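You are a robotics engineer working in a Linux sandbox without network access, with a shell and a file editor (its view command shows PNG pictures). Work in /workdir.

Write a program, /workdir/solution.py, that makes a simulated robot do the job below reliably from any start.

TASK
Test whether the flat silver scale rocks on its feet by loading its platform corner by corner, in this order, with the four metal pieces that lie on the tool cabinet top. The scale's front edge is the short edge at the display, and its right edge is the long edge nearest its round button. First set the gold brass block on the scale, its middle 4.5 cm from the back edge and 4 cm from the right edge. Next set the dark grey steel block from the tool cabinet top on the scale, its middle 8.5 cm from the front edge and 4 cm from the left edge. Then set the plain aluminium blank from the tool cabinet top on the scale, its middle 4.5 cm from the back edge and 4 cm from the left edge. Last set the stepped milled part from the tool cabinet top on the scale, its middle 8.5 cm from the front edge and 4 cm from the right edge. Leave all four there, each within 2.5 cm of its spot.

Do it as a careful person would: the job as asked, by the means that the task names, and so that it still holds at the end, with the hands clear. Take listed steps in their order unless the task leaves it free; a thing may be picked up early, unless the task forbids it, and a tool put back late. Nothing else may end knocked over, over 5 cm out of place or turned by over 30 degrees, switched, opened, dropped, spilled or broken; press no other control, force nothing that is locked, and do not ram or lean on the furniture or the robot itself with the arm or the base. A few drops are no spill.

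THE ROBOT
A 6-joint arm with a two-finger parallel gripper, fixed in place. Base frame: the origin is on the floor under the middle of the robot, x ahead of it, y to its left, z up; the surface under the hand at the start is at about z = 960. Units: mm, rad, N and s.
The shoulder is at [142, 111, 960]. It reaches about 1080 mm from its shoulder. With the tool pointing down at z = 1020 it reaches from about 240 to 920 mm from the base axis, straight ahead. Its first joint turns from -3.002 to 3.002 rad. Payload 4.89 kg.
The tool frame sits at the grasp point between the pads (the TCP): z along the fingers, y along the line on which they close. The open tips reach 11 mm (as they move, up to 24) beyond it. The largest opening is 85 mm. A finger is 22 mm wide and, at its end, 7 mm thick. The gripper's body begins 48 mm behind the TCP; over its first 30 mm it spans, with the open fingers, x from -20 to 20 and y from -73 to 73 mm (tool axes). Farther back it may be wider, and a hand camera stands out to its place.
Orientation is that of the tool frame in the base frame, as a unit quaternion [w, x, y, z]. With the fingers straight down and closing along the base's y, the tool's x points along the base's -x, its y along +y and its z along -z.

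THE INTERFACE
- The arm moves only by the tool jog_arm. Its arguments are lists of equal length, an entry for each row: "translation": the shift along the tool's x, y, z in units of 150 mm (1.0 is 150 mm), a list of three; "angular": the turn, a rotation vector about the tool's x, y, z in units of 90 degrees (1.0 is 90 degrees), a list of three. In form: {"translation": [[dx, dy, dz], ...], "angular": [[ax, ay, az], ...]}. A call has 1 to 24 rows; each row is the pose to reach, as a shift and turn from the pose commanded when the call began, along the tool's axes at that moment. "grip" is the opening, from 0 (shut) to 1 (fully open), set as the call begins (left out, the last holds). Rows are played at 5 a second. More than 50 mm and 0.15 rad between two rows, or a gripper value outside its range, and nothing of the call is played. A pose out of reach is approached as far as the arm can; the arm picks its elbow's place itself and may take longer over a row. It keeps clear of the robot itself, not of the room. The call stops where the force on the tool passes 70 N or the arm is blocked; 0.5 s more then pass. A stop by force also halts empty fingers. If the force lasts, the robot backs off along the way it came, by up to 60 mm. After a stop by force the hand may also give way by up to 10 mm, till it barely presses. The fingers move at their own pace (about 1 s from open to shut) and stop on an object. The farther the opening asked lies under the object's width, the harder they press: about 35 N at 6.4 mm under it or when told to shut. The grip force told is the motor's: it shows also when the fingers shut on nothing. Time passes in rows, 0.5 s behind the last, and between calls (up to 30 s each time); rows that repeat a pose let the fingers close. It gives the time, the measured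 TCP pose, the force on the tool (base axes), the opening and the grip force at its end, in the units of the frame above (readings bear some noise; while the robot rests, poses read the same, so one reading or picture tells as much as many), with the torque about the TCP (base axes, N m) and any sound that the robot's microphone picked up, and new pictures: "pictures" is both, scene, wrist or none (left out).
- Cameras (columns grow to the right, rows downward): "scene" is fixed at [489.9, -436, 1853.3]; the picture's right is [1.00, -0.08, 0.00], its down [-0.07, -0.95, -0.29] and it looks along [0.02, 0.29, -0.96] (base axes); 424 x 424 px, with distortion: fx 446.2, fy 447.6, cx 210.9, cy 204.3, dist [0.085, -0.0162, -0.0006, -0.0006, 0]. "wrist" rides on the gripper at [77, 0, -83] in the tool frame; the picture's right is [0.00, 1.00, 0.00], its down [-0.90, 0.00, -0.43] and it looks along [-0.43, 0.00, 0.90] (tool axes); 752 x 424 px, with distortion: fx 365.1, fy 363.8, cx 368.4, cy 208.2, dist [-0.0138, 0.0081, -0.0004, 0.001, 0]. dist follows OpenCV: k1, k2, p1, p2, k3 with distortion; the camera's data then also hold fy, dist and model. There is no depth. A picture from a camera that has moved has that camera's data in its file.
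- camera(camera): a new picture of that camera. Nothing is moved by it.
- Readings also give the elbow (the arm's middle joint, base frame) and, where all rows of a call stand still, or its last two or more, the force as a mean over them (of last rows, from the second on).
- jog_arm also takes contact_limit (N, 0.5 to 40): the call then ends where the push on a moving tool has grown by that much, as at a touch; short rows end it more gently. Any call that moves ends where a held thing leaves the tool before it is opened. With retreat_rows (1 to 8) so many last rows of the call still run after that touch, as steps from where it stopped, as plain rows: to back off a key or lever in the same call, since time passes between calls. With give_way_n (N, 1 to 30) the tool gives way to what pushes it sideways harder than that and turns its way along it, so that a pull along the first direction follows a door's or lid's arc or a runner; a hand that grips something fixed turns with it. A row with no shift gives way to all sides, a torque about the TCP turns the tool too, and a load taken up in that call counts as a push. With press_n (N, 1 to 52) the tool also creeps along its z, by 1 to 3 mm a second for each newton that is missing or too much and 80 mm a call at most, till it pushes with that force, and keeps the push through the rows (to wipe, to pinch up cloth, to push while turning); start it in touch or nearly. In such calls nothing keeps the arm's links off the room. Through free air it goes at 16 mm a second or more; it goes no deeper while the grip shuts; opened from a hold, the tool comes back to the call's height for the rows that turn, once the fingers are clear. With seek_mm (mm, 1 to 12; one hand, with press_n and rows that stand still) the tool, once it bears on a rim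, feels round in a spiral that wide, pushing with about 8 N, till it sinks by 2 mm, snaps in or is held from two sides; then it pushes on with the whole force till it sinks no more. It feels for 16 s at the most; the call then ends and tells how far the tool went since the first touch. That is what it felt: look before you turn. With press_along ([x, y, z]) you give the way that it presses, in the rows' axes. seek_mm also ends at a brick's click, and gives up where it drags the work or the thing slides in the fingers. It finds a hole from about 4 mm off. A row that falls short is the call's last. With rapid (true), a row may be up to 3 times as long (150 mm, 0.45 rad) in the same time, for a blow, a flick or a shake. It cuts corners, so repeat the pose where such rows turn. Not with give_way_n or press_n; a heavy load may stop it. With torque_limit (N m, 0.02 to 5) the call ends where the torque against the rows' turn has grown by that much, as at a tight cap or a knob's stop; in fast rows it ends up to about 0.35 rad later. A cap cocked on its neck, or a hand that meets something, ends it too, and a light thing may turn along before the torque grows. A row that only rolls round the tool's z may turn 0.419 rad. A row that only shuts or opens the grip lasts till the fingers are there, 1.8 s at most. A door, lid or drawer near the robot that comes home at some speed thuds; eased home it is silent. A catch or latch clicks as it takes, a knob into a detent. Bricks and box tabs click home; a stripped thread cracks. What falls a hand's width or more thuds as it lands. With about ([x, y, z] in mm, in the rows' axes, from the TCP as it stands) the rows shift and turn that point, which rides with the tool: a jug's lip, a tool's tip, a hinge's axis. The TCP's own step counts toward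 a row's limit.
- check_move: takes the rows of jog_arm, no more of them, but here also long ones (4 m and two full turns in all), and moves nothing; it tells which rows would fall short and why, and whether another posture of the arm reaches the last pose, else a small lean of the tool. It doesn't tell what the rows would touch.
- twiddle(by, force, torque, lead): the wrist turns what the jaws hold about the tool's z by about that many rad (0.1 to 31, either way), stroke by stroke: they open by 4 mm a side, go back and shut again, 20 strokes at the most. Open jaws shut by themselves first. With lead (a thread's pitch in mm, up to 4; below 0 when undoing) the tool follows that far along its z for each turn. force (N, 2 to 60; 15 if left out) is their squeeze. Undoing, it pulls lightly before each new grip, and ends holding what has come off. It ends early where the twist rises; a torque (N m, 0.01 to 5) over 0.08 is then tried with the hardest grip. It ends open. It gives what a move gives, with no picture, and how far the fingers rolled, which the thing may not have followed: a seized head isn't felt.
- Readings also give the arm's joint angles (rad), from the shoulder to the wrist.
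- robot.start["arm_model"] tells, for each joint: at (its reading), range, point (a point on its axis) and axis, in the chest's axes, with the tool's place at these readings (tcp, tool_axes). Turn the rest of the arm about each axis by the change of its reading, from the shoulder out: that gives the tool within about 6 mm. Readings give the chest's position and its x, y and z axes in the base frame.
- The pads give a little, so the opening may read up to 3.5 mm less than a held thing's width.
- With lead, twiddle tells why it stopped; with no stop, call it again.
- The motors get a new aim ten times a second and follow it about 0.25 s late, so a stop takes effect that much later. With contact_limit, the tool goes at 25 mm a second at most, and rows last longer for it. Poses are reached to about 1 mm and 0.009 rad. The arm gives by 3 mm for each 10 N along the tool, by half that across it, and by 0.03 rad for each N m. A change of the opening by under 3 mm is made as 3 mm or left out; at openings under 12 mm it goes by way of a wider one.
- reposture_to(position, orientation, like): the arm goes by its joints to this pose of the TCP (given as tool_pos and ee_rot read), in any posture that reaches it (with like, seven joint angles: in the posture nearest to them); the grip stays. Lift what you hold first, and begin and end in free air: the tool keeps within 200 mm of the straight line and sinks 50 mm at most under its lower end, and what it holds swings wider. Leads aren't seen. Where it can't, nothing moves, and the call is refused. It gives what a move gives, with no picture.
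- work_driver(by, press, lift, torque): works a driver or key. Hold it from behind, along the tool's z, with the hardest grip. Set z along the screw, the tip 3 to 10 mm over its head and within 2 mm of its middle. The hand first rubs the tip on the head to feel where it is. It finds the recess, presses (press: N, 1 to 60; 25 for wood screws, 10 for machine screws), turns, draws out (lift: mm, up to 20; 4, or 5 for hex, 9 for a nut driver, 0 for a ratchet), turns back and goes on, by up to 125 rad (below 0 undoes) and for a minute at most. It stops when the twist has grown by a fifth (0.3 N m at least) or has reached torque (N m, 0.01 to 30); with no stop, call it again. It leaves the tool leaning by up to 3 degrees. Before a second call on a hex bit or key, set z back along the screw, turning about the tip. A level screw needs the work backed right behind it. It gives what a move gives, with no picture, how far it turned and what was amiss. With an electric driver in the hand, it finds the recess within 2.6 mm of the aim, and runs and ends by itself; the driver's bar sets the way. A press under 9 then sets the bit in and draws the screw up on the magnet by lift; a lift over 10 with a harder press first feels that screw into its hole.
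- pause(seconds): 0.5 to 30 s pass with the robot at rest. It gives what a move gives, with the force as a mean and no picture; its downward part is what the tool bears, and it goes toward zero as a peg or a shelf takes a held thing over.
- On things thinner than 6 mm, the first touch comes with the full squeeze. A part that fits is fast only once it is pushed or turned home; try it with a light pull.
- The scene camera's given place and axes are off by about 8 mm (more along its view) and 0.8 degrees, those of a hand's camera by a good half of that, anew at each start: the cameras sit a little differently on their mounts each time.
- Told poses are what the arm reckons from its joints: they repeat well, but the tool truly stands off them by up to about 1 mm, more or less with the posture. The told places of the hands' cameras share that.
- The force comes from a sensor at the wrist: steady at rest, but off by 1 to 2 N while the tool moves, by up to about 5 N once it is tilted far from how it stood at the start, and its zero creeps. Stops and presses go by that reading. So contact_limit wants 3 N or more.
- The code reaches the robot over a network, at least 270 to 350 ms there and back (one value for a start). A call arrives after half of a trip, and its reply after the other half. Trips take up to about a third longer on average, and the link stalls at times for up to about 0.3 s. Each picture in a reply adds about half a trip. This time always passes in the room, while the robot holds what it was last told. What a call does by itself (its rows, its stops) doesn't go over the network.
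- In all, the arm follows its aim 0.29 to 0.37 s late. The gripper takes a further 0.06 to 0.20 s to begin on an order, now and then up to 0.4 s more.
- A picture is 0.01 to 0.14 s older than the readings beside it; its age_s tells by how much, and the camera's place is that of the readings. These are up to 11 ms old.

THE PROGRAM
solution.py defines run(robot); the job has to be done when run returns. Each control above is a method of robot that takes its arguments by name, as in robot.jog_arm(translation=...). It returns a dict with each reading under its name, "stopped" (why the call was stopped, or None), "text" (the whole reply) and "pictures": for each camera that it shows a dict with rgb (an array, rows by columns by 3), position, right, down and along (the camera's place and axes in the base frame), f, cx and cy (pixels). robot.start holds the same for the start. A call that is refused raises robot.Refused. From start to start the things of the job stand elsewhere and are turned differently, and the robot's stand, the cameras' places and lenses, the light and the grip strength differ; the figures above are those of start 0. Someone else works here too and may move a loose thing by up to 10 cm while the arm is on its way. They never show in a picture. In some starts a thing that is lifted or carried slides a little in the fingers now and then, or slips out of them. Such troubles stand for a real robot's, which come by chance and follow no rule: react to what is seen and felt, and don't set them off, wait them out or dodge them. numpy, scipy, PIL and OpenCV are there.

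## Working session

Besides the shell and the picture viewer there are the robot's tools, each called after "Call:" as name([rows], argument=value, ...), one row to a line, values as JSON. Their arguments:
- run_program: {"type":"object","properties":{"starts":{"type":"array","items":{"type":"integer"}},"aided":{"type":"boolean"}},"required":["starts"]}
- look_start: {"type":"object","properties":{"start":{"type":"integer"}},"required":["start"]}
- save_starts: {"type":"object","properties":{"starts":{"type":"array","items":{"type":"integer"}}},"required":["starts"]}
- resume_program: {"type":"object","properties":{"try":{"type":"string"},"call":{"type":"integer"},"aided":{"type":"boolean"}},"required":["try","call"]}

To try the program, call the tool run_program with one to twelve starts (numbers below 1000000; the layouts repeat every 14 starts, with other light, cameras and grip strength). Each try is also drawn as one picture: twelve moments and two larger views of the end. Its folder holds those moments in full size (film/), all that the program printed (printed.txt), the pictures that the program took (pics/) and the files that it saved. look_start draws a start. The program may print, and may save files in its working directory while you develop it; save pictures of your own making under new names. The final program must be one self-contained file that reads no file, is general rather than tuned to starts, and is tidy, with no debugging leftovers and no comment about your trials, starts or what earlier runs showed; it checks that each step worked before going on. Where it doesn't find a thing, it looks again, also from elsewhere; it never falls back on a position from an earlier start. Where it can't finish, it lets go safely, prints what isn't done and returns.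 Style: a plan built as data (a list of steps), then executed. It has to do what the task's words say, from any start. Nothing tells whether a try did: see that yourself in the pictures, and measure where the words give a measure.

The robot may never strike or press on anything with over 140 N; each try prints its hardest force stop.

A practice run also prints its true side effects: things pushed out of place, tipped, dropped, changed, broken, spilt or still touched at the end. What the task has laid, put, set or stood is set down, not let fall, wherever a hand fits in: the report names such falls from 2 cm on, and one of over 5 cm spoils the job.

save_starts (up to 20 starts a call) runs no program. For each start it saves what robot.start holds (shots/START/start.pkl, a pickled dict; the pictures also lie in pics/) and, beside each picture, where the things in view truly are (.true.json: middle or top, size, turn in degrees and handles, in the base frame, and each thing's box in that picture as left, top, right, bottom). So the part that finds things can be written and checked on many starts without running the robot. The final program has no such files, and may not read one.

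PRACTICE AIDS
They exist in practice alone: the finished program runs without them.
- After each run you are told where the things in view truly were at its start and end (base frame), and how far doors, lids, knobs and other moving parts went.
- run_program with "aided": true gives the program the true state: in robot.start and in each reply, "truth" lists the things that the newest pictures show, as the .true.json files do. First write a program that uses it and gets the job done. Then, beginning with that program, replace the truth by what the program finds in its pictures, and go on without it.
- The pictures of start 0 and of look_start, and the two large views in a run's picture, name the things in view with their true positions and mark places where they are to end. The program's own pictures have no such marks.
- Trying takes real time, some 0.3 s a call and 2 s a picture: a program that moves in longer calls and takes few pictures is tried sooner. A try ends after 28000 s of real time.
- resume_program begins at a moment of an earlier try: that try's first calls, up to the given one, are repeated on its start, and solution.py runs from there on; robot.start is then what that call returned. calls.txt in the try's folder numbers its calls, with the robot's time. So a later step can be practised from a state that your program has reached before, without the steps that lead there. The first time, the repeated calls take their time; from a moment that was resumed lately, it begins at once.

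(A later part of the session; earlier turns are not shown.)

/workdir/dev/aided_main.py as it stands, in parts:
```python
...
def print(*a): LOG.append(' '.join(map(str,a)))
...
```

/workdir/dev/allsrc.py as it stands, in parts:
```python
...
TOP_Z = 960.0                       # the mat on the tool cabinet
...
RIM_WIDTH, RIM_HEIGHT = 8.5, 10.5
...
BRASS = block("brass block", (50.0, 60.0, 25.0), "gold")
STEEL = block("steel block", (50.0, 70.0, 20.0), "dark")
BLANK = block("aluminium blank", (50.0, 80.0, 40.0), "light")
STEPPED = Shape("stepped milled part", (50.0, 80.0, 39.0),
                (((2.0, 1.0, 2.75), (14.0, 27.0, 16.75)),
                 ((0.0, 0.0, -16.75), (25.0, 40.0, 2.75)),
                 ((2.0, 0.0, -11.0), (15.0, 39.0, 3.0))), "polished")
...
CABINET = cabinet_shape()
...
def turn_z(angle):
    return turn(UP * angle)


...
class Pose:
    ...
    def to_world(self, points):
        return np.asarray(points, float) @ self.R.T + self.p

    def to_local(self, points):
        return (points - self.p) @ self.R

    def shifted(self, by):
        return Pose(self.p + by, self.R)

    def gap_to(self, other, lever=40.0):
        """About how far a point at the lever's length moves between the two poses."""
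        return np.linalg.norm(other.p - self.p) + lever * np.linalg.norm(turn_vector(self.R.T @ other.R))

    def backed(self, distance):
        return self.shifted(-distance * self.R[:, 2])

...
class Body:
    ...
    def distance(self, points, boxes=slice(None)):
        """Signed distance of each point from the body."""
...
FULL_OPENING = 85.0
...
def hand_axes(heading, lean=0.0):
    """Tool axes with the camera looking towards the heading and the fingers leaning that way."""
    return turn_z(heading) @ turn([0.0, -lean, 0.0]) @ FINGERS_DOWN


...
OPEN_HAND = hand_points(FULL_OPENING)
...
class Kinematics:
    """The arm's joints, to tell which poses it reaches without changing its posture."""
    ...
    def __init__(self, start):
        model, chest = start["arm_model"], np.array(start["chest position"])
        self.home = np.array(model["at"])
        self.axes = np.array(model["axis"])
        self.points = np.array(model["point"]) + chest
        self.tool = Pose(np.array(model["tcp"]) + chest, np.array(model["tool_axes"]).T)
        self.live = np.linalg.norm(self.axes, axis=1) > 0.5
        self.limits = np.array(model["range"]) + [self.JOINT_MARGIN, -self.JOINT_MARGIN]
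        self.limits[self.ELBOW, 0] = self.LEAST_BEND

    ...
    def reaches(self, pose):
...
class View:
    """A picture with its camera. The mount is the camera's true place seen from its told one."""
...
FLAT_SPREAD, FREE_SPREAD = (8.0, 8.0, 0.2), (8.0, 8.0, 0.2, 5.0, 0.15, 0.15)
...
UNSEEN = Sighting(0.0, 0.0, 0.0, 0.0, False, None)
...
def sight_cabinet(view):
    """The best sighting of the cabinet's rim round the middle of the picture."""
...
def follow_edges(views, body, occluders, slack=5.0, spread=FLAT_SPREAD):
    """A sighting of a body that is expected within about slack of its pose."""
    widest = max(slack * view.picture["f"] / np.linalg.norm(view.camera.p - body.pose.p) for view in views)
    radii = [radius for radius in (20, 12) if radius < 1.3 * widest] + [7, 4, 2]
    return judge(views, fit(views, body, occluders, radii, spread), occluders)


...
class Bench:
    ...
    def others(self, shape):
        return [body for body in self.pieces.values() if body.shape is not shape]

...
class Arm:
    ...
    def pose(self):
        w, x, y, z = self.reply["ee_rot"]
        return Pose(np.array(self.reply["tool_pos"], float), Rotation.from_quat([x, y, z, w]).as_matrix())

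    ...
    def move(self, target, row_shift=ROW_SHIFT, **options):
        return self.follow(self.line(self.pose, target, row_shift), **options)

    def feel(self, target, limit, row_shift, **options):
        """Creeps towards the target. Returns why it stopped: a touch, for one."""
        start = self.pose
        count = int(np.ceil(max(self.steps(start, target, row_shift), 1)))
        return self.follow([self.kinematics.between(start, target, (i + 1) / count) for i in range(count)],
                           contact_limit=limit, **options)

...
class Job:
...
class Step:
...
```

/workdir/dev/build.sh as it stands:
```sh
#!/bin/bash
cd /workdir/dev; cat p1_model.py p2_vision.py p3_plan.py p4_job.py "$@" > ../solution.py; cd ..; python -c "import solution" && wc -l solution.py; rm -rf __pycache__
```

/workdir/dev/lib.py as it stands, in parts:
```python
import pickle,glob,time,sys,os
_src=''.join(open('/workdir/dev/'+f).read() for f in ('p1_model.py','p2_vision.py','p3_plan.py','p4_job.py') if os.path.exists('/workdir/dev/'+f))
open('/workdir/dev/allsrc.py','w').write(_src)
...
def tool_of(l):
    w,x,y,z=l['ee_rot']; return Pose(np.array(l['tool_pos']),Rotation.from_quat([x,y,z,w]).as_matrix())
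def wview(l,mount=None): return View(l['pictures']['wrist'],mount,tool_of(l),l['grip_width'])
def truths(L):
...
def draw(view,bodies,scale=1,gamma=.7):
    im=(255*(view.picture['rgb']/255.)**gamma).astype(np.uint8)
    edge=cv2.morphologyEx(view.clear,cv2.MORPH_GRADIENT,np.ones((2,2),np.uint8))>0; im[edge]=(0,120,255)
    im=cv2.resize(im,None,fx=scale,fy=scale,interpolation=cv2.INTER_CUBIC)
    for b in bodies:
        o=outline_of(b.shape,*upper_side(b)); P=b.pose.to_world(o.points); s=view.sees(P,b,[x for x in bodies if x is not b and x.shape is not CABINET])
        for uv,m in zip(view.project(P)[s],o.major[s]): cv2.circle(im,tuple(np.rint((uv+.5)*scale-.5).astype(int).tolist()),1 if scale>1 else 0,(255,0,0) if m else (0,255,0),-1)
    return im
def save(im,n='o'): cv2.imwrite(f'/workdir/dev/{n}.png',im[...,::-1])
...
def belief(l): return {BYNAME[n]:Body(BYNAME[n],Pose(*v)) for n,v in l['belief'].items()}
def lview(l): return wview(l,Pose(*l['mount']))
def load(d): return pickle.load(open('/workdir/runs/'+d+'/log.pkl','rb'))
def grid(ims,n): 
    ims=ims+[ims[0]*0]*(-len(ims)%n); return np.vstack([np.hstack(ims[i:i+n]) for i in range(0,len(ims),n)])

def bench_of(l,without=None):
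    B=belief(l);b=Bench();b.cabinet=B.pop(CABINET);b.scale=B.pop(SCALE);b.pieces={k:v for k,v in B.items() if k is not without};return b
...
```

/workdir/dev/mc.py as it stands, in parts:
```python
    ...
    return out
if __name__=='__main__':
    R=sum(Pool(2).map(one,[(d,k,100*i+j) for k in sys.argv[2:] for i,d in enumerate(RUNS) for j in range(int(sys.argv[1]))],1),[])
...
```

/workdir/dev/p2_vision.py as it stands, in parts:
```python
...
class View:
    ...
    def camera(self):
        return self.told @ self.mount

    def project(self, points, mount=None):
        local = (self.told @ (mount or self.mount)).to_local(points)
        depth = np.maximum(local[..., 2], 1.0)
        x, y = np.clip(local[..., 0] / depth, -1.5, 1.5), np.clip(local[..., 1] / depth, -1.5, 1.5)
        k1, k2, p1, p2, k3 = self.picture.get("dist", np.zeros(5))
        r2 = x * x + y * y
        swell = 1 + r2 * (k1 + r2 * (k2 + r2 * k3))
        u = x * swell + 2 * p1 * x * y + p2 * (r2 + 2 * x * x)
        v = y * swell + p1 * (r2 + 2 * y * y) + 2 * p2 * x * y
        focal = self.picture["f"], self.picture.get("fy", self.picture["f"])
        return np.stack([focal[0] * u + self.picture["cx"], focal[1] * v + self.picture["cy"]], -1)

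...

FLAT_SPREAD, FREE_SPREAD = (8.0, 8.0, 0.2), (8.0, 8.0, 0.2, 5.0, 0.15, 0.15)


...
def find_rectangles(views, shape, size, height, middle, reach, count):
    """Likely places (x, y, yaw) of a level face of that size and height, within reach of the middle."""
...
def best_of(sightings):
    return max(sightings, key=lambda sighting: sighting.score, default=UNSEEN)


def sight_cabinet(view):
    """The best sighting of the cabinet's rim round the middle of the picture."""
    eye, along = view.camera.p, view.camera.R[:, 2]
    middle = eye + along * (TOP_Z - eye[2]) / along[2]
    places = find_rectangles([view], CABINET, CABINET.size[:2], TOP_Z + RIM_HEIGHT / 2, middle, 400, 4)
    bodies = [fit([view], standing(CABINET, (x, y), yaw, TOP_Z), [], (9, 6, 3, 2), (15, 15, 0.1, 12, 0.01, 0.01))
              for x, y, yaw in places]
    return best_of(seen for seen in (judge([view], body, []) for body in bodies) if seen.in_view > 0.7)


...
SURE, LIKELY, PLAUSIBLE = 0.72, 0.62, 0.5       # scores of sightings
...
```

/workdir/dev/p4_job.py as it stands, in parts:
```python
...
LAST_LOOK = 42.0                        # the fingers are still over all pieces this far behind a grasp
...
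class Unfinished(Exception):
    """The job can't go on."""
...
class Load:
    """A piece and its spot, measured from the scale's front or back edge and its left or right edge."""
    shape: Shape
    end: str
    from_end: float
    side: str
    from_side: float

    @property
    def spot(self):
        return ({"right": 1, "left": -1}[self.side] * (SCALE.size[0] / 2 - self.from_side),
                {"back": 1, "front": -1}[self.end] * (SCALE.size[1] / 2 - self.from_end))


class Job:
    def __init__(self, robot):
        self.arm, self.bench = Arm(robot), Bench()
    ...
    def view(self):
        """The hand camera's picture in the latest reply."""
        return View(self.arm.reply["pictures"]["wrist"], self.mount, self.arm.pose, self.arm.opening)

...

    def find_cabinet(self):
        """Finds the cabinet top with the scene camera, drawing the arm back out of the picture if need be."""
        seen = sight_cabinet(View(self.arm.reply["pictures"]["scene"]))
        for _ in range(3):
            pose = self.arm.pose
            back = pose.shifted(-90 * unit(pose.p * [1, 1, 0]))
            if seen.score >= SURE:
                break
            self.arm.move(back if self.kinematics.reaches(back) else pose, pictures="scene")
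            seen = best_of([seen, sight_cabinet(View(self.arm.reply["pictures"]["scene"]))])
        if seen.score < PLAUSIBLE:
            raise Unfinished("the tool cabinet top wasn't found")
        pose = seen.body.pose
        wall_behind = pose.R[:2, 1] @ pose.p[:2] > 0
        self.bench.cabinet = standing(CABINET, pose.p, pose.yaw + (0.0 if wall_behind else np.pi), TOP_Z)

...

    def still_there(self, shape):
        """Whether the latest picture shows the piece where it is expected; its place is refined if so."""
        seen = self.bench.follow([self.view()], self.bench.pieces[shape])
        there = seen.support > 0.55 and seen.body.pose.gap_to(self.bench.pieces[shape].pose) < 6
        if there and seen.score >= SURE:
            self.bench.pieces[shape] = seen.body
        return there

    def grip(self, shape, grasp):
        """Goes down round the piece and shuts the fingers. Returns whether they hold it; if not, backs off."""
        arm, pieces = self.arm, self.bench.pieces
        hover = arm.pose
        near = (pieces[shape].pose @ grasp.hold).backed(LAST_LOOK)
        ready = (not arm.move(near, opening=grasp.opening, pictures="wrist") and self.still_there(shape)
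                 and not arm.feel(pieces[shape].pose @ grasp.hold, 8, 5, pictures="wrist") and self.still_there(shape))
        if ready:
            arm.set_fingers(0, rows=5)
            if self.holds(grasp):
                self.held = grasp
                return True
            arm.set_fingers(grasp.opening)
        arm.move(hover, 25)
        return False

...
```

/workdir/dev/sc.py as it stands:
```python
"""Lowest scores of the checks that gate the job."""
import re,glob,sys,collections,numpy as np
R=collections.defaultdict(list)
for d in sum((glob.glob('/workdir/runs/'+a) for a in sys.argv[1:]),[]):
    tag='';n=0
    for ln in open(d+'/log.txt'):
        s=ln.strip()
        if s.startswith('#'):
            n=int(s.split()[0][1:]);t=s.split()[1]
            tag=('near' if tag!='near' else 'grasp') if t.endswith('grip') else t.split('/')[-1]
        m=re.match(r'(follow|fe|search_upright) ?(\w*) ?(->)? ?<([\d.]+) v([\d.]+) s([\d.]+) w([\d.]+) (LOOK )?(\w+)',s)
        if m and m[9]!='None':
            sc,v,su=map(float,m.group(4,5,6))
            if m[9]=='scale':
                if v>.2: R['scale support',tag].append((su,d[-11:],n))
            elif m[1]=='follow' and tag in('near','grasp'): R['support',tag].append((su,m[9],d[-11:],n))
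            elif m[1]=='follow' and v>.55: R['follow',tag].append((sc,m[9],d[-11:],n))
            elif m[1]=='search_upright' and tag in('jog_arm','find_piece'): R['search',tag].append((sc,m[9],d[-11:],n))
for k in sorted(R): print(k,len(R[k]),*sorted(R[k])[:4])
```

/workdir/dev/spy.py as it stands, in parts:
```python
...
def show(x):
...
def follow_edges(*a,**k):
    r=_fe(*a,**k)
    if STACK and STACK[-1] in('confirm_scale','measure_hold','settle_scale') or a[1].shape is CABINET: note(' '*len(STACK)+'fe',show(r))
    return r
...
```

```bash
cd /workdir/dev; nproc; cat > t18.py <<'E'
from lib import *
import json
from multiprocessing import Pool
cv2.setNumThreads(1)
ids=sorted(int(os.path.basename(d)) for d in glob.glob('/workdir/shots/*'))
def truth(n):
    T={}
    for f in glob.glob(f'/workdir/shots/{n}/pics/*.true.json'):
        j=json.load(open(f)); j=j if isinstance(j,list) else j.get('things',j)
        for t in j: T[t['name']]=t
    return T
def one(n):
    s=pickle.load(open(f'/workdir/shots/{n}/start.pkl','rb')); v=View(s['pictures']['scene'])
    t0=time.process_time(); seen=sight_cabinet(v); dt=time.process_time()-t0
    im=draw(v,[seen.body] if seen.body else [])
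    cv2.putText(im,f'{n} {seen.score:.2f} v{seen.in_view:.2f}',(5,25),0,.9,(255,255,0),2)
    return n,seen,cv2.resize(im,(212,212),interpolation=cv2.INTER_AREA),s['pictures']['scene']['f'],s['pictures']['scene']['position'],s['tool_pos'],dt
if __name__=='__main__':
    R=Pool(4).map(one,ids)
    for n,seen,im,f,p,tp,dt in R:
        if seen.score<.8: print(n,n%14,f'{seen.score:.2f} {seen.in_view:.2f}',f,p,tp)
    save(grid([r[2] for r in R[20:62]],7)); save(grid([r[2] for r in R[62:]],7),'o2')
E
time python t18.py; cat ../shots/104/pics/000_scene.true.json | head -c 1200
```

```text
2
2 2 0.68 0.87 462.4 [ 814.3 -155.5 1862.4] [511.7, -228.7, 1183.9]
12 12 0.59 0.95 454.7 [ 503.    82.9 1877.2] [517.9, -214.3, 1193.3]
104 6 0.00 0.00 521.1 [ 623.  -324.  1879.9] [491.2, -41.4, 1214.0]
159 5 0.76 1.00 429.2 [ 704.  -154.2 1913. ] [401.6, -391.1, 1193.8]
161 7 0.66 1.00 416.6 [ 469.4    2.4 1865. ] [560.3, 23.0, 1186.0]
162 8 0.67 1.00 394.1 [ 518.5 -134.5 1941.2] [428.7, -356.3, 1180.2]
176 8 0.78 1.00 509.7 [ 434.7  -92.4 1976.4] [420.2, 219.6, 1253.3]
{"time_s": 0.0, "things": [{"name": "brass block", "centre": [646.0, -206.0, 972.0], "size": [50.0, 60.0, 25.0], "yaw": -177.0, "tilt": 0, "foot_top_z": [960.0, 985.0], "box": [265, 292, 313, 339]}, {"name": "parts scale pan", "top": [470.0, -328.0, 978.0], "size": [146.0, 140.0], "yaw": 45.0}, {"name": "steel block", "centre": [565.0, -112.0, 970.0], "size": [50.0, 70.0, 20.0], "yaw": -71.0, "tilt": 0, "foot_top_z": [960.0, 980.0], "box": [275, 221, 325, 268]}, {"name": "aluminium blank", "centre": [735.0, -144.0, 980.0], "size": [50.0, 80.0, 40.0], "yaw": 45.0, "tilt": 0, "foot_top_z": [960.0, 1000.0], "box": [335, 309, 375, 365]}, {"name": "unchecked part", "centre": [690.0, -47.0, 980.0], "size": [50.0, 80.0, 39.0],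 "yaw": 45.0, "tilt": 0, "foot_top_z": [960.0, 999.0], "box": [360, 254, 394, 305]}, {"name": "top tool cabinet drawer", "centre": [473.0, -190.0, 872.0], "handles": [[358.0, -75.0, 912.0]], "moves": "slides", "axis": [-0.71, 0.71, 0.0], "now": 0.0, "shut_open": [0.0, 375.0], "box": [92, 134, 397, 178]}, {"name": "parts scale", "centre": [482.0, -341.0, 969.0], "size": [170.0, 220.0, 18.0], "yaw": 45.0, "tilt": 0, "foot_top_z": [960.0, 978.0], "box": [107, 220, 222, 
real	1m23.184s
user	2m28.944s
sys	0m1.699s
```

View /workdir/dev/o.png

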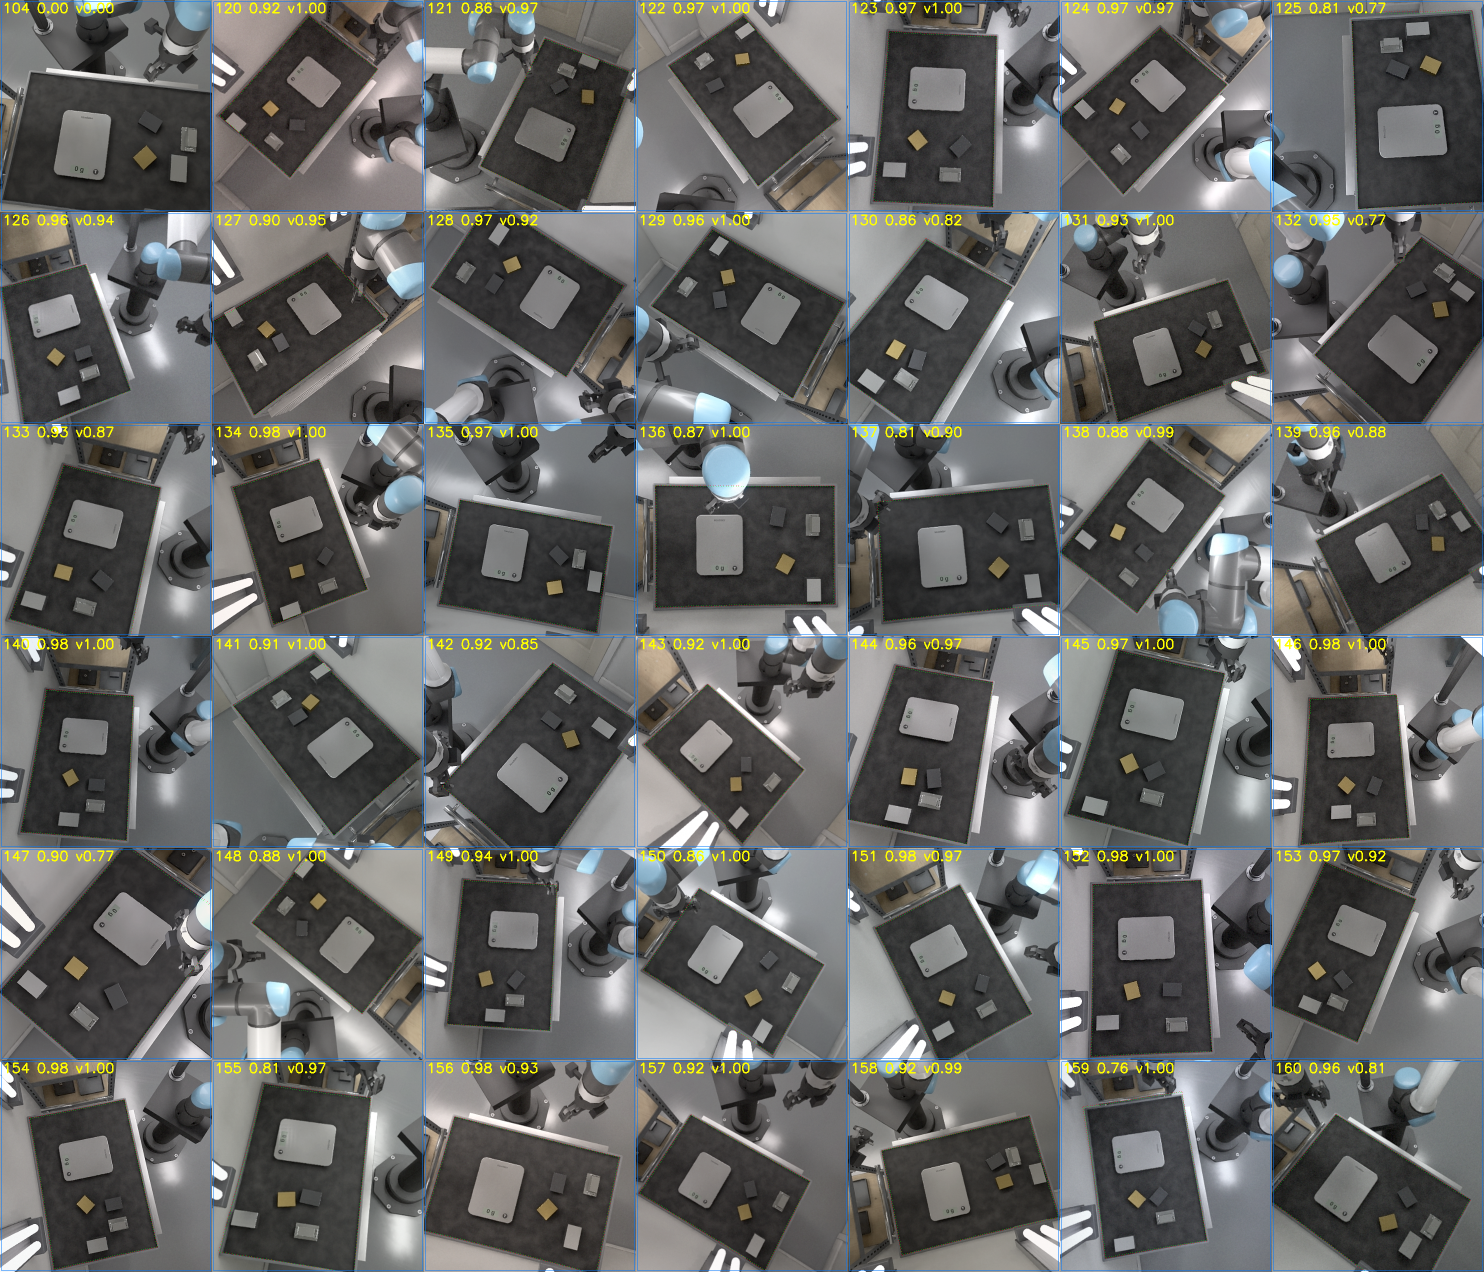

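```bash
cd /workdir/dev; awk '/^#36 /,/^#45 /' ../runs/010_start103/log.txt | grep -v "follow \(brass\|steel\|stepp\)" | cut -c1-170; echo; awk '/^#31 /,/^#36 /' ../runs/010_start106/log.txt | grep -v "follow \(brass\|steel\|stepp\)"| cut -c1-170
cat > t19.py <<'E'
from lib import *
ims=[]
for d,ns in (('010_start103',(37,42,43)),('010_start106',(32,37,38))):
    L=load(d)
    for n in ns:
        l=L[n]; B=belief(l); ims.append(cv2.resize(draw(lview(l),[B[BLANK]]),None,fx=.66,fy=.66,interpolation=cv2.INTER_AREA))
save(grid(ims,3))
E
python t19.py
```

```text
#36 attempt/aim jog_arm t 148.3 [949.5, -131.5, 1076.3] F [0.6, -0.4, 0.2] w 85.3  
   fe <0.00 v0.00 s0.00 w0.00 LOOK None>
  confirm_scale -> True 
  follow alumi -> <0.91 v1.00 s0.93 w0.85 alumi[971.0, -152.3, 980.0] y45 t0> 
 aim alumi -> G(w50 o72 st-0/0 c4 [0.0, 1.2, 6.7] lean18) (6.4s)
#37 attempt/grip jog_arm t 151.0 [961.9, -142.8, 1026.8] F [0.8, -0.1, -0.3] w 72.3  
   follow alumi -> <0.35 v1.00 s0.42 w0.05 alumi[971.3, -153.0, 980.0] y45 t0> 
  still_there alumi -> False 
#38 attempt/grip jog_arm t 153.2 [949.1, -131.5, 1076.0] F [0.9, 0.4, -0.7] w 72.3  
 grip alumi -> False 
attempt alumi -> False (7.1s)
#39 find_piece jog_arm t 155.3 [908.6, -40.4, 1128.9] F [2.0, 0.3, -0.8] w 85.3  
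#40 find_piece jog_arm t 158.6 [874.9, -144.3, 1147.1] F [0.5, 0.4, -0.2] w 85.3  
  fe <0.66 v0.26 s1.00 w1.00 scale[625.7, -341.7, 969.0] y45 t0>
 confirm_scale -> True 
  search_upright alumi -> <0.92 v1.00 s0.96 w0.91 alumi[970.5, -152.1, 980.0] y45 t0> 
 locate alumi -> True 
find_piece alumi -> None (1.2s)
  choose_grasp -> G(w50 o72 st-0/0 c4 [0.0, 1.2, 6.7] lean18) (5.8s)
#41 attempt/aim jog_arm t 168.0 [948.1, -130.7, 1077.1] F [0.4, 0.5, -0.1] w 85.3  
   fe <0.00 v0.00 s0.00 w0.00 LOOK None>
  confirm_scale -> True 
  follow alumi -> <0.95 v1.00 s0.96 w0.93 alumi[970.7, -151.9, 980.0] y45 t0> 
 aim alumi -> G(w50 o72 st-0/0 c4 [0.0, 1.2, 6.7] lean18) (5.9s)
#42 attempt/grip jog_arm t 170.7 [960.5, -142.6, 1026.7] F [0.0, 0.3, 0.5] w 72.3  
   follow alumi -> <0.73 v1.00 s0.77 w0.60 alumi[971.2, -152.7, 980.0] y45 t0> 
  still_there alumi -> True 
#43 attempt/grip jog_arm t 173.7 [970.4, -152.0, 986.6] F [0.8, 0.5, -0.4] w 72.3  
   follow alumi -> <0.38 v0.63 s0.57 w0.00 alumi[973.0, -153.2, 980.0] y45 t0> 
  still_there alumi -> True 
#44 attempt/grip jog_arm t 176.6 [970.9, -151.9, 986.9] F [-0.7, 0.2, 0.3] w 49.9  
 grip alumi -> True 
#45 attempt/carry jog_arm t 178.7 [970.0, -150.9, 1025.9] F [1.4, 0.7, -4.9] w 49.9  

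#31 attempt/aim jog_arm t 131.2 [896.0, -124.5, 1095.0] F [0.2, -0.4, 0.6] w 85.3  
   fe <0.00 v0.00 s0.00 w0.00 LOOK None>
  confirm_scale -> True 
  follow alumi -> <0.97 v1.00 s0.98 w0.97 alumi[911.5, -140.4, 980.0] y45 t0> 
 aim alumi -> G(w50 o72 st-0/0 c4 [0.0, 2.1, 19.7] lean12) (6.8s)
#32 attempt/grip jog_arm t 133.9 [903.7, -133.2, 1040.8] F [-0.2, 0.3, 0.7] w 72.4  
   follow alumi -> <0.00 v1.00 s0.47 w0.00 LOOK alumi[910.5, -138.2, 980.0] y45 t0> 
  still_there alumi -> False 
#33 attempt/grip jog_arm t 136.2 [896.1, -124.4, 1095.0] F [-0.2, 0.0, 0.0] w 72.4  
 grip alumi -> False 
attempt alumi -> False (7.6s)
#34 find_piece jog_arm t 138.8 [883.4, -48.8, 1148.1] F [-0.5, -0.5, 0.4] w 85.3  
#35 find_piece jog_arm t 142.6 [815.7, -132.1, 1148.7] F [-0.1, 0.4, 0.1] w 85.3  
  fe <0.72 v0.32 s1.00 w1.00 scale[542.2, -302.1, 969.0] y45 t0>
 confirm_scale -> True 
  search_upright alumi -> <0.97 v1.00 s0.99 w0.99 alumi[854.1, -75.5, 980.0] y45 t0> 
 locate alumi -> True 
find_piece alumi -> None (1.2s)
  choose_grasp -> G(w50 o72 st-0/0 c1 [0.0, 0.0, 17.9] lean0) (5.4s)
#36 attempt/aim jog_arm t 151.9 [853.5, -75.2, 1092.7] F [-0.2, -0.3, 0.0] w 85.3  
```

View /workdir/dev/o.png

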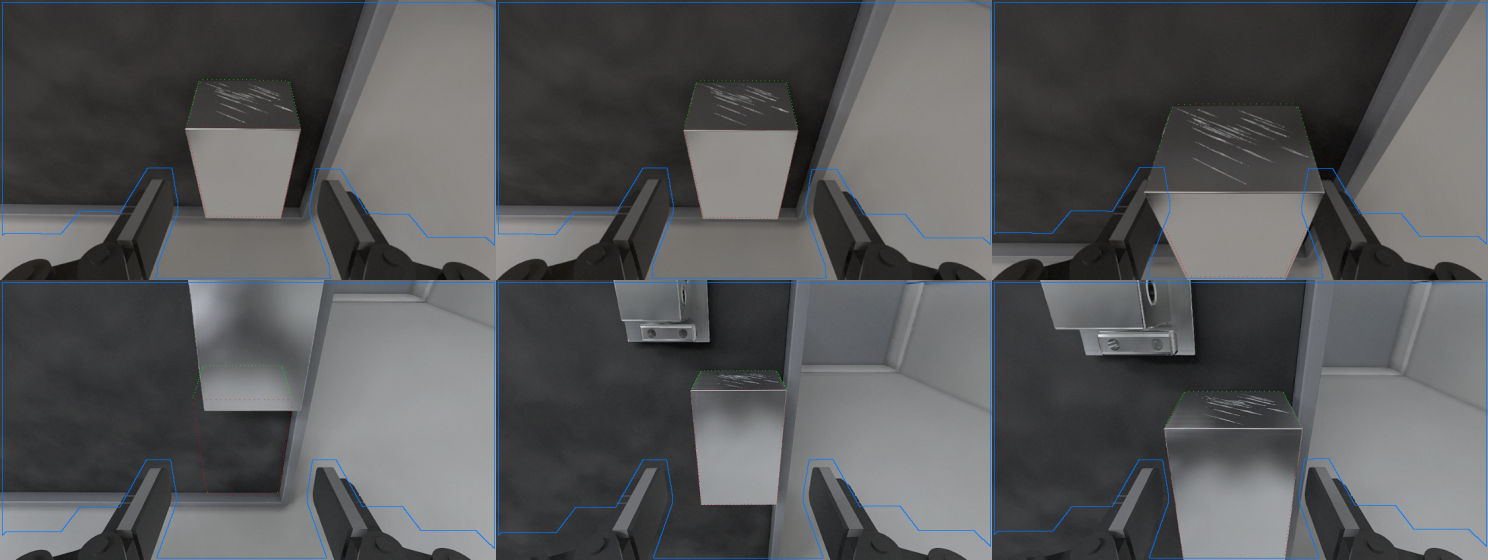

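```bash
cd /workdir/dev; cat > t20.py <<'E'
from lib import *
import re
from multiprocessing import Pool
cv2.setNumThreads(1)
SH={'brass':BRASS,'steel':STEEL,'alumi':BLANK,'stepp':STEPPED}
CLOSE=(8.,8.,.2,1.5,.01,.01)
def one(d):
    d=os.path.basename(d); L=load(d); out=[]; n=0; k=0
    rng=np.random.default_rng(1)
    for ln in open(f'/workdir/runs/{d}/log.txt'):
        s=ln.strip()
        if s.startswith('#'): n=int(s.split()[0][1:])
        m=re.match(r'still_there (\w+) -> (\w+)',s)
        if m:
            sh=SH[m[1]]; l=L[n]; b=bench_of(l); v=lview(l); body=b.pieces[sh]
            if not body.level: continue
            stage='near' if L[n-1]['tag'].endswith('aim') else 'grasp'
            def ev(body):
                r=[]
                for sp in (FLAT_SPREAD,CLOSE):
                    s=follow_edges([v],body,b.others(sh),spread=sp)
                    r.append((s.support,s.weak_side,s.minor_support,s.looks_right,s.body.pose.gap_to(body.pose) if s.body else 99, s.body.pose.p[2]-body.pose.p[2] if s.body else 0))
                return r
            fake=[]
            for _ in range(6):
                a=rng.uniform(0,6.28); r=rng.uniform(12,50)
                fake.append(ev(Body(sh,body.pose.shifted(r*np.array([np.cos(a),np.sin(a),0])))))
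            out.append((d,n,m[1],stage,m[2],ev(body),fake))
    return out
if __name__=='__main__':
    ds=[d for p in ('005','006','010') for d in glob.glob(f'/workdir/runs/{p}_*') if os.path.exists(d+'/log.pkl')]
    R=sum(Pool(2).map(one,ds),[]); pickle.dump(R,open('t20.pkl','wb'))
    for st in ('near','grasp'):
        X=sorted([r for r in R if r[3]==st],key=lambda r:r[5][0][0])
        print(st,len(X),'looks false',sum(not r[5][1][3] for r in X))
        for r in X[:12]: print(*r[:5],*[np.round(np.array(x,float),2).tolist() for x in r[5]])
        F=np.array([f for r in X for f in r[6]],float)
        for k in (0,1):
            G=F[:,k]; ok=G[:,4]<6
            print(' fakes',k,len(G),np.sort(G[ok,0])[-8:].round(2).tolist(), np.sort(G[ok&(G[:,3]>0),0])[-8:].round(2).tolist())
E
time python t20.py
```

```text
near 75 looks false 5
006_start11 20 steel near False [0.01, 0.0, 0.08, 1.0, 8.61, 0.0] [0.01, 0.0, 0.06, 1.0, 8.79, -0.4]
006_start7 28 brass near False [0.02, 0.0, 0.02, 0.0, 4.57, 0.0] [0.03, 0.0, 0.04, 0.0, 4.23, 0.37]
010_start103 8 brass near False [0.2, 0.0, 0.02, 0.0, 4.08, 0.0] [0.2, 0.0, 0.03, 0.0, 5.71, 3.08]
005_start1 17 brass near False [0.23, 0.0, 0.04, 0.0, 2.69, 0.0] [0.23, 0.0, 0.0, 0.0, 3.16, -0.12]
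010_start102 8 brass near False [0.25, 0.0, 0.07, 0.0, 6.63, 0.0] [0.25, 0.0, 0.07, 0.0, 7.04, 2.83]
010_start103 37 alumi near False [0.42, 0.05, 0.79, 1.0, 0.83, 0.0] [1.0, 1.0, 0.93, 1.0, 2.02, 1.74]
010_start106 32 alumi near False [0.47, 0.0, 0.21, 0.0, 2.45, 0.0] [0.49, 0.0, 0.33, 0.0, 4.52, -1.81]
010_start103 42 alumi near True [0.77, 0.6, 0.86, 1.0, 1.07, 0.0] [1.0, 1.0, 0.9, 1.0, 1.27, 1.17]
010_start102 38 alumi near True [0.84, 0.6, 0.91, 1.0, 0.33, 0.0] [1.0, 1.0, 0.83, 1.0, 1.56, 1.34]
010_start105 8 brass near True [0.85, 0.73, 0.92, 1.0, 0.3, 0.0] [1.0, 0.99, 0.89, 1.0, 1.87, 1.34]
006_start11 74 stepp near True [0.86, 0.82, 0.46, 1.0, 0.62, 0.0] [0.87, 0.74, 0.48, 1.0, 2.01, 1.63]
005_start0 45 stepp near True [0.86, 0.82, 0.84, 1.0, 0.45, 0.0] [0.91, 0.87, 0.77, 1.0, 1.79, 1.61]
 fakes 0 450 [0.58, 0.59, 0.61, 0.61, 0.63, 0.66, 0.67, 0.69] [0.58, 0.59, 0.61, 0.61, 0.63, 0.66, 0.67, 0.69]
 fakes 1 450 [0.54, 0.54, 0.54, 0.59, 0.6, 0.63, 0.65, 0.69] [0.54, 0.54, 0.54, 0.59, 0.6, 0.63, 0.65, 0.69]
grasp 68 looks false 0
010_start103 43 alumi grasp True [0.57, 0.0, 0.27, 1.0, 2.0, 0.0] [1.0, 0.99, 0.95, 1.0, 1.83, 1.57]
010_start105 61 alumi grasp True [0.7, 0.06, 0.27, 1.0, 1.69, 0.0] [1.0, 0.99, 0.89, 1.0, 0.75, 0.63]
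010_start103 26 steel grasp True [0.71, 0.16, 0.94, 1.0, 0.49, 0.0] [1.0, 0.99, 0.95, 1.0, 1.26, 0.94]
010_start102 39 alumi grasp True [0.72, 0.0, 0.94, 1.0, 0.09, 0.0] [1.0, 1.0, 0.96, 1.0, 1.21, 0.81]
010_start101 33 alumi grasp True [0.74, 0.66, 0.8, 1.0, 1.14, 0.0] [1.0, 1.0, 0.91, 1.0, 0.8, 0.52]
010_start103 14 brass grasp True [0.74, 0.26, 0.95, 1.0, 0.74, 0.0] [0.99, 0.97, 0.95, 1.0, 1.18, 0.69]
010_start105 9 brass grasp True [0.76, 0.37, 0.95, 1.0, 0.2, 0.0] [1.0, 0.99, 0.91, 1.0, 1.0, 0.77]
010_start105 40 steel grasp True [0.77, 0.17, 0.69, 1.0, 0.28, 0.0] [0.99, 0.97, 0.72, 1.0, 0.84, 0.48]
010_start102 52 stepp grasp True [0.79, 0.63, 0.64, 1.0, 0.23, 0.0] [0.93, 0.9, 0.59, 1.0, 1.54, 1.16]
010_start105 74 stepp grasp True [0.79, 0.71, 0.71, 1.0, 0.07, 0.0] [0.92, 0.84, 0.59, 1.0, 1.1, 0.85]
010_start105 21 steel grasp True [0.79, 0.27, 0.8, 1.0, 0.14, 0.0] [0.99, 0.95, 0.82, 1.0, 0.91, 0.59]
010_start103 56 stepp grasp True [0.81, 0.74, 0.72, 1.0, 0.74, 0.0] [0.96, 0.96, 0.67, 1.0, 1.69, 1.42]
 fakes 0 408 [0.56, 0.56, 0.58, 0.59, 0.6, 0.61, 0.65, 0.67] [0.53, 0.56, 0.56, 0.58, 0.6, 0.61, 0.65, 0.67]
 fakes 1 408 [0.53, 0.55, 0.56, 0.6, 0.6, 0.61, 0.66, 0.66] [0.53, 0.55, 0.56, 0.6, 0.6, 0.61, 0.66, 0.66]
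real	3m1.615s
user	4m56.932s
sys	0m1.707s
```

```bash
cd /workdir/dev; grep -h -B1 "still_there" ../runs/00[78]_*/log.txt | grep follow | grep -v " t0>" | cut -c1-100; python - <<'E'
import pickle,numpy as np
R=pickle.load(open('t20.pkl','rb'))
T=[r for r in R if r[5][1][0]>.5]
print(sorted((round(float(r[5][1][0]),2),round(float(r[5][1][4]),1),r[2],r[3]) for r in T)[:8])
print(sorted(round(float(r[5][1][4]),1) for r in T)[-8:])
E
```

```text
   follow alumi -> <0.98 v1.00 s1.00 w0.99 alumi[469.3, -287.8, 989.4] y47 t14> 
   follow alumi -> <0.80 v0.45 s0.97 w0.91 alumi[469.8, -288.2, 989.0] y47 t14> 
   follow stepp -> <0.88 v0.92 s0.93 w0.88 stepp[683.3, -315.0, 989.1] y44 t24> 
   follow stepp -> <0.86 v0.83 s0.93 w0.85 stepp[683.3, -315.9, 988.6] y44 t24> 
   follow steel -> <0.96 v1.00 s0.99 w0.96 steel[647.4, -280.3, 980.7] y66 t18> 
   follow steel -> <0.86 v1.00 s0.94 w0.74 steel[647.8, -280.3, 980.4] y66 t18> 
   follow alumi -> <0.97 v1.00 s0.98 w0.96 alumi[433.7, -260.8, 990.4] y45 t17> 
   follow alumi -> <0.81 v0.43 s0.98 w0.95 alumi[434.1, -261.0, 990.3] y46 t17> 
   follow steel -> <0.01 v1.00 s0.00 w0.00 steel[609.2, -311.6, 977.3] y43 t20> 
   follow alumi -> <0.98 v1.00 s0.99 w0.98 alumi[399.9, -304.0, 992.0] y45 t18> 
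   follow alumi -> <0.83 v0.48 s0.96 w0.92 alumi[400.2, -304.0, 992.2] y45 t18> 
   follow stepp -> <0.87 v0.92 s0.92 w0.86 stepp[611.0, -314.1, 989.6] y47 t27> 
   follow stepp -> <0.87 v0.89 s0.93 w0.89 stepp[611.2, -314.5, 989.7] y47 t27> 
   follow brass -> <0.00 v1.00 s0.38 w0.00 LOOK brass[676.6, -235.6, 995.2] y46 t10> 
   follow alumi -> <0.98 v1.00 s0.99 w0.98 alumi[500.5, -276.3, 992.0] y45 t17> 
   follow alumi -> <0.89 v0.62 s0.91 w0.81 alumi[500.7, -276.7, 992.2] y45 t18> 
   follow brass -> <0.94 v1.00 s0.99 w0.98 brass[598.1, -201.6, 985.0] y52 t90> 
   follow brass -> <0.84 v1.00 s0.90 w0.83 brass[598.4, -201.9, 985.0] y52 t90> 
[(0.87, 1.6, 'stepp', 'near'), (0.87, 2.0, 'stepp', 'near'), (0.89, 2.1, 'stepp', 'near'), (0.9, 1.5, 'stepp', 'near'), (0.91, 1.8, 'stepp', 'near'), (0.91, 1.9, 'stepp', 'near'), (0.92, 1.1, 'stepp', 'grasp'), (0.92, 1.1, 'stepp', 'grasp')]
[1.9, 1.9, 2.0, 2.0, 2.0, 2.1, 2.3, 2.5]
```

```bash
cd /workdir/dev; python - <<'E'
import re
p=open('p2_vision.py').read()
p=p.replace('''FLAT_SPREAD, FREE_SPREAD = (8.0, 8.0, 0.2), (8.0, 8.0, 0.2, 5.0, 0.15, 0.15)
''','''FLAT_SPREAD = (8.0, 8.0, 0.2)
CLOSE_SPREAD = FLAT_SPREAD + (1.5, 0.01, 0.01)      # from close by, the camera's own error in height shows
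FREE_SPREAD = FLAT_SPREAD + (5.0, 0.15, 0.15)
''')
p=p.replace('''    def project(self, points, mount=None):
''','''    @property
    def middle(self):
        """The point at the height of the cabinet top that the camera looks at."""
        eye, along = self.camera.p, self.camera.R[:, 2]
        return eye + along * (TOP_Z - eye[2]) / along[2]

    def project(self, points, mount=None):
''')
p=p.replace('''    eye, along = view.camera.p, view.camera.R[:, 2]
    middle = eye + along * (TOP_Z - eye[2]) / along[2]
    places = find_rectangles([view], CABINET, CABINET.size[:2], TOP_Z + RIM_HEIGHT / 2, middle, 400, 4)
''','''    places = find_rectangles([view], CABINET, CABINET.size[:2], TOP_Z + RIM_HEIGHT / 2, view.middle, 400, 4)
''')
open('p2_vision.py','w').write(p)
p=open('p4_job.py').read()
a=p.index('    def find_cabinet(self):'); b=p.index('        if seen.score < PLAUSIBLE:\n            raise Unfinished("the tool cabinet')
p=p[:a]+'''    def find_cabinet(self):
        """Finds the cabinet top with the scene camera or else, from high up on the near side, with the hand's."""
        scene = View(self.arm.reply["pictures"]["scene"])
        seen, heading = sight_cabinet(scene), np.arctan2(scene.middle[1], scene.middle[0])
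        for swing in np.radians([0, -35, 35]):
            lookout = Pose(scene.middle + turn_z(heading) @ [-150.0, 0.0, 400.0], hand_axes(heading + swing))
            if seen.score < SURE and self.kinematics.reaches(lookout):
                self.arm.move(lookout, opening=FULL_OPENING, pictures="both")
                views = (View(self.arm.reply["pictures"]["scene"]), self.view())
                seen = best_of([seen, *map(sight_cabinet, views)])
'''+p[b:]
a=p.index('    def still_there(self, shape):'); b=p.index('        if ready:')
p=p[:a]+'''    def still_there(self, shape):
        """Whether the latest picture, taken from close by, shows the piece where it is expected."""
        piece = self.bench.pieces[shape]
        seen = follow_edges([self.view()], piece, self.bench.others(shape),
                            spread=CLOSE_SPREAD if piece.level else FREE_SPREAD)
        return seen.support > 0.7 and seen.body.pose.gap_to(piece.pose) < 6

    def grip(self, shape, grasp):
        """Goes down round the piece and shuts the fingers. Returns whether they hold it; if not, backs off."""
        arm = self.arm
        hover, pick = arm.pose, self.bench.pieces[shape].pose @ grasp.hold
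        ready = (not arm.move(pick.backed(LAST_LOOK), opening=grasp.opening, pictures="wrist")
                 and self.still_there(shape)
                 and not arm.feel(pick, 8, 5, pictures="wrist")
                 and self.still_there(shape))
'''+p[b:]
open('p4_job.py','w').write(p)
s=open('spy.py').read()
s=s.replace("in('confirm_scale','measure_hold','settle_scale')","in('confirm_scale','measure_hold','settle_scale','still_there')")
open('spy.py','w').write(s)
s=open('sc.py').read()
s=s.replace("elif m[1]=='follow' and tag in('near','grasp')","elif m[1]=='fe' and tag in('near','grasp')")
open('sc.py','w').write(s)
E
cat > t21.py <<'E'
from lib import *
import json
ids=sorted(int(os.path.basename(d)) for d in glob.glob('/workdir/shots/*'))
rows=[]
for n in ids:
    s=pickle.load(open(f'/workdir/shots/{n}/start.pkl','rb')); v=View(s['pictures']['scene']); K=Kinematics(s)
    T={t['name']:t for f in glob.glob(f'/workdir/shots/{n}/pics/*.true.json') for t in json.load(open(f))['things']}
    if 'top tool cabinet drawer' not in T: continue
    c=T['top tool cabinet drawer']['centre']; cab=Body(CABINET,Pose(np.array([c[0]+69.3,c[1]-69.3,TOP_Z]),turn_z(np.radians(-135))))
    h=np.arctan2(v.middle[1],v.middle[0]); r=[]
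    for sw in np.radians([0,-35,35]):
        lo=Pose(v.middle+turn_z(h)@[-150.,0,400.],hand_axes(h+sw))
        r+=[K.reaches(lo),cab.distance(lo.to_world(OPEN_HAND)).min()]
    rows.append([*cab.pose.to_local(v.middle)[:2],np.linalg.norm(v.middle[:2]),np.degrees(h),*cab.pose.to_local(lo.p)[:2],*r,*s['tool_pos']])
R=np.array(rows,float); print(len(R)); print(R.min(0)); print(R.mean(0)); print(R.max(0))
E
python t21.py
```

```text
47
[ -17.  -156.9  455.9  -31.9   35.9 -289.9    1.   201.3    1.   204.5    1.   187.7  300.1 -427.  1176.3]
[  35.8  -86.2  579.5  -22.8   92.3 -224.6    1.   325.4    1.   329.6    1.   312.4  460.8 -146.5 1217.2]
[  93.9   41.1  756.8  -14.3  128.7  -99.3    1.   379.5    1.   380.9    1.   375.8  560.3  132.6 1281.1]
```

```bash
cd /workdir/dev; cat > cab.py <<'E'


# ======== harness: scene camera blind, stop after the survey
_sc=sight_cabinet
def sight_cabinet(view):
    if not view.tool: return UNSEEN
    r=_sc(view); print(show(r)); return r
PLAN=PLAN[:2]
_sv=Job.survey
def _survey(j): _sv(j); print(show(j.bench.cabinet))
PLAN[1]=Step('s',_survey)
E
./build.sh spy.py cab.py
```

```text
1551 solution.py
```

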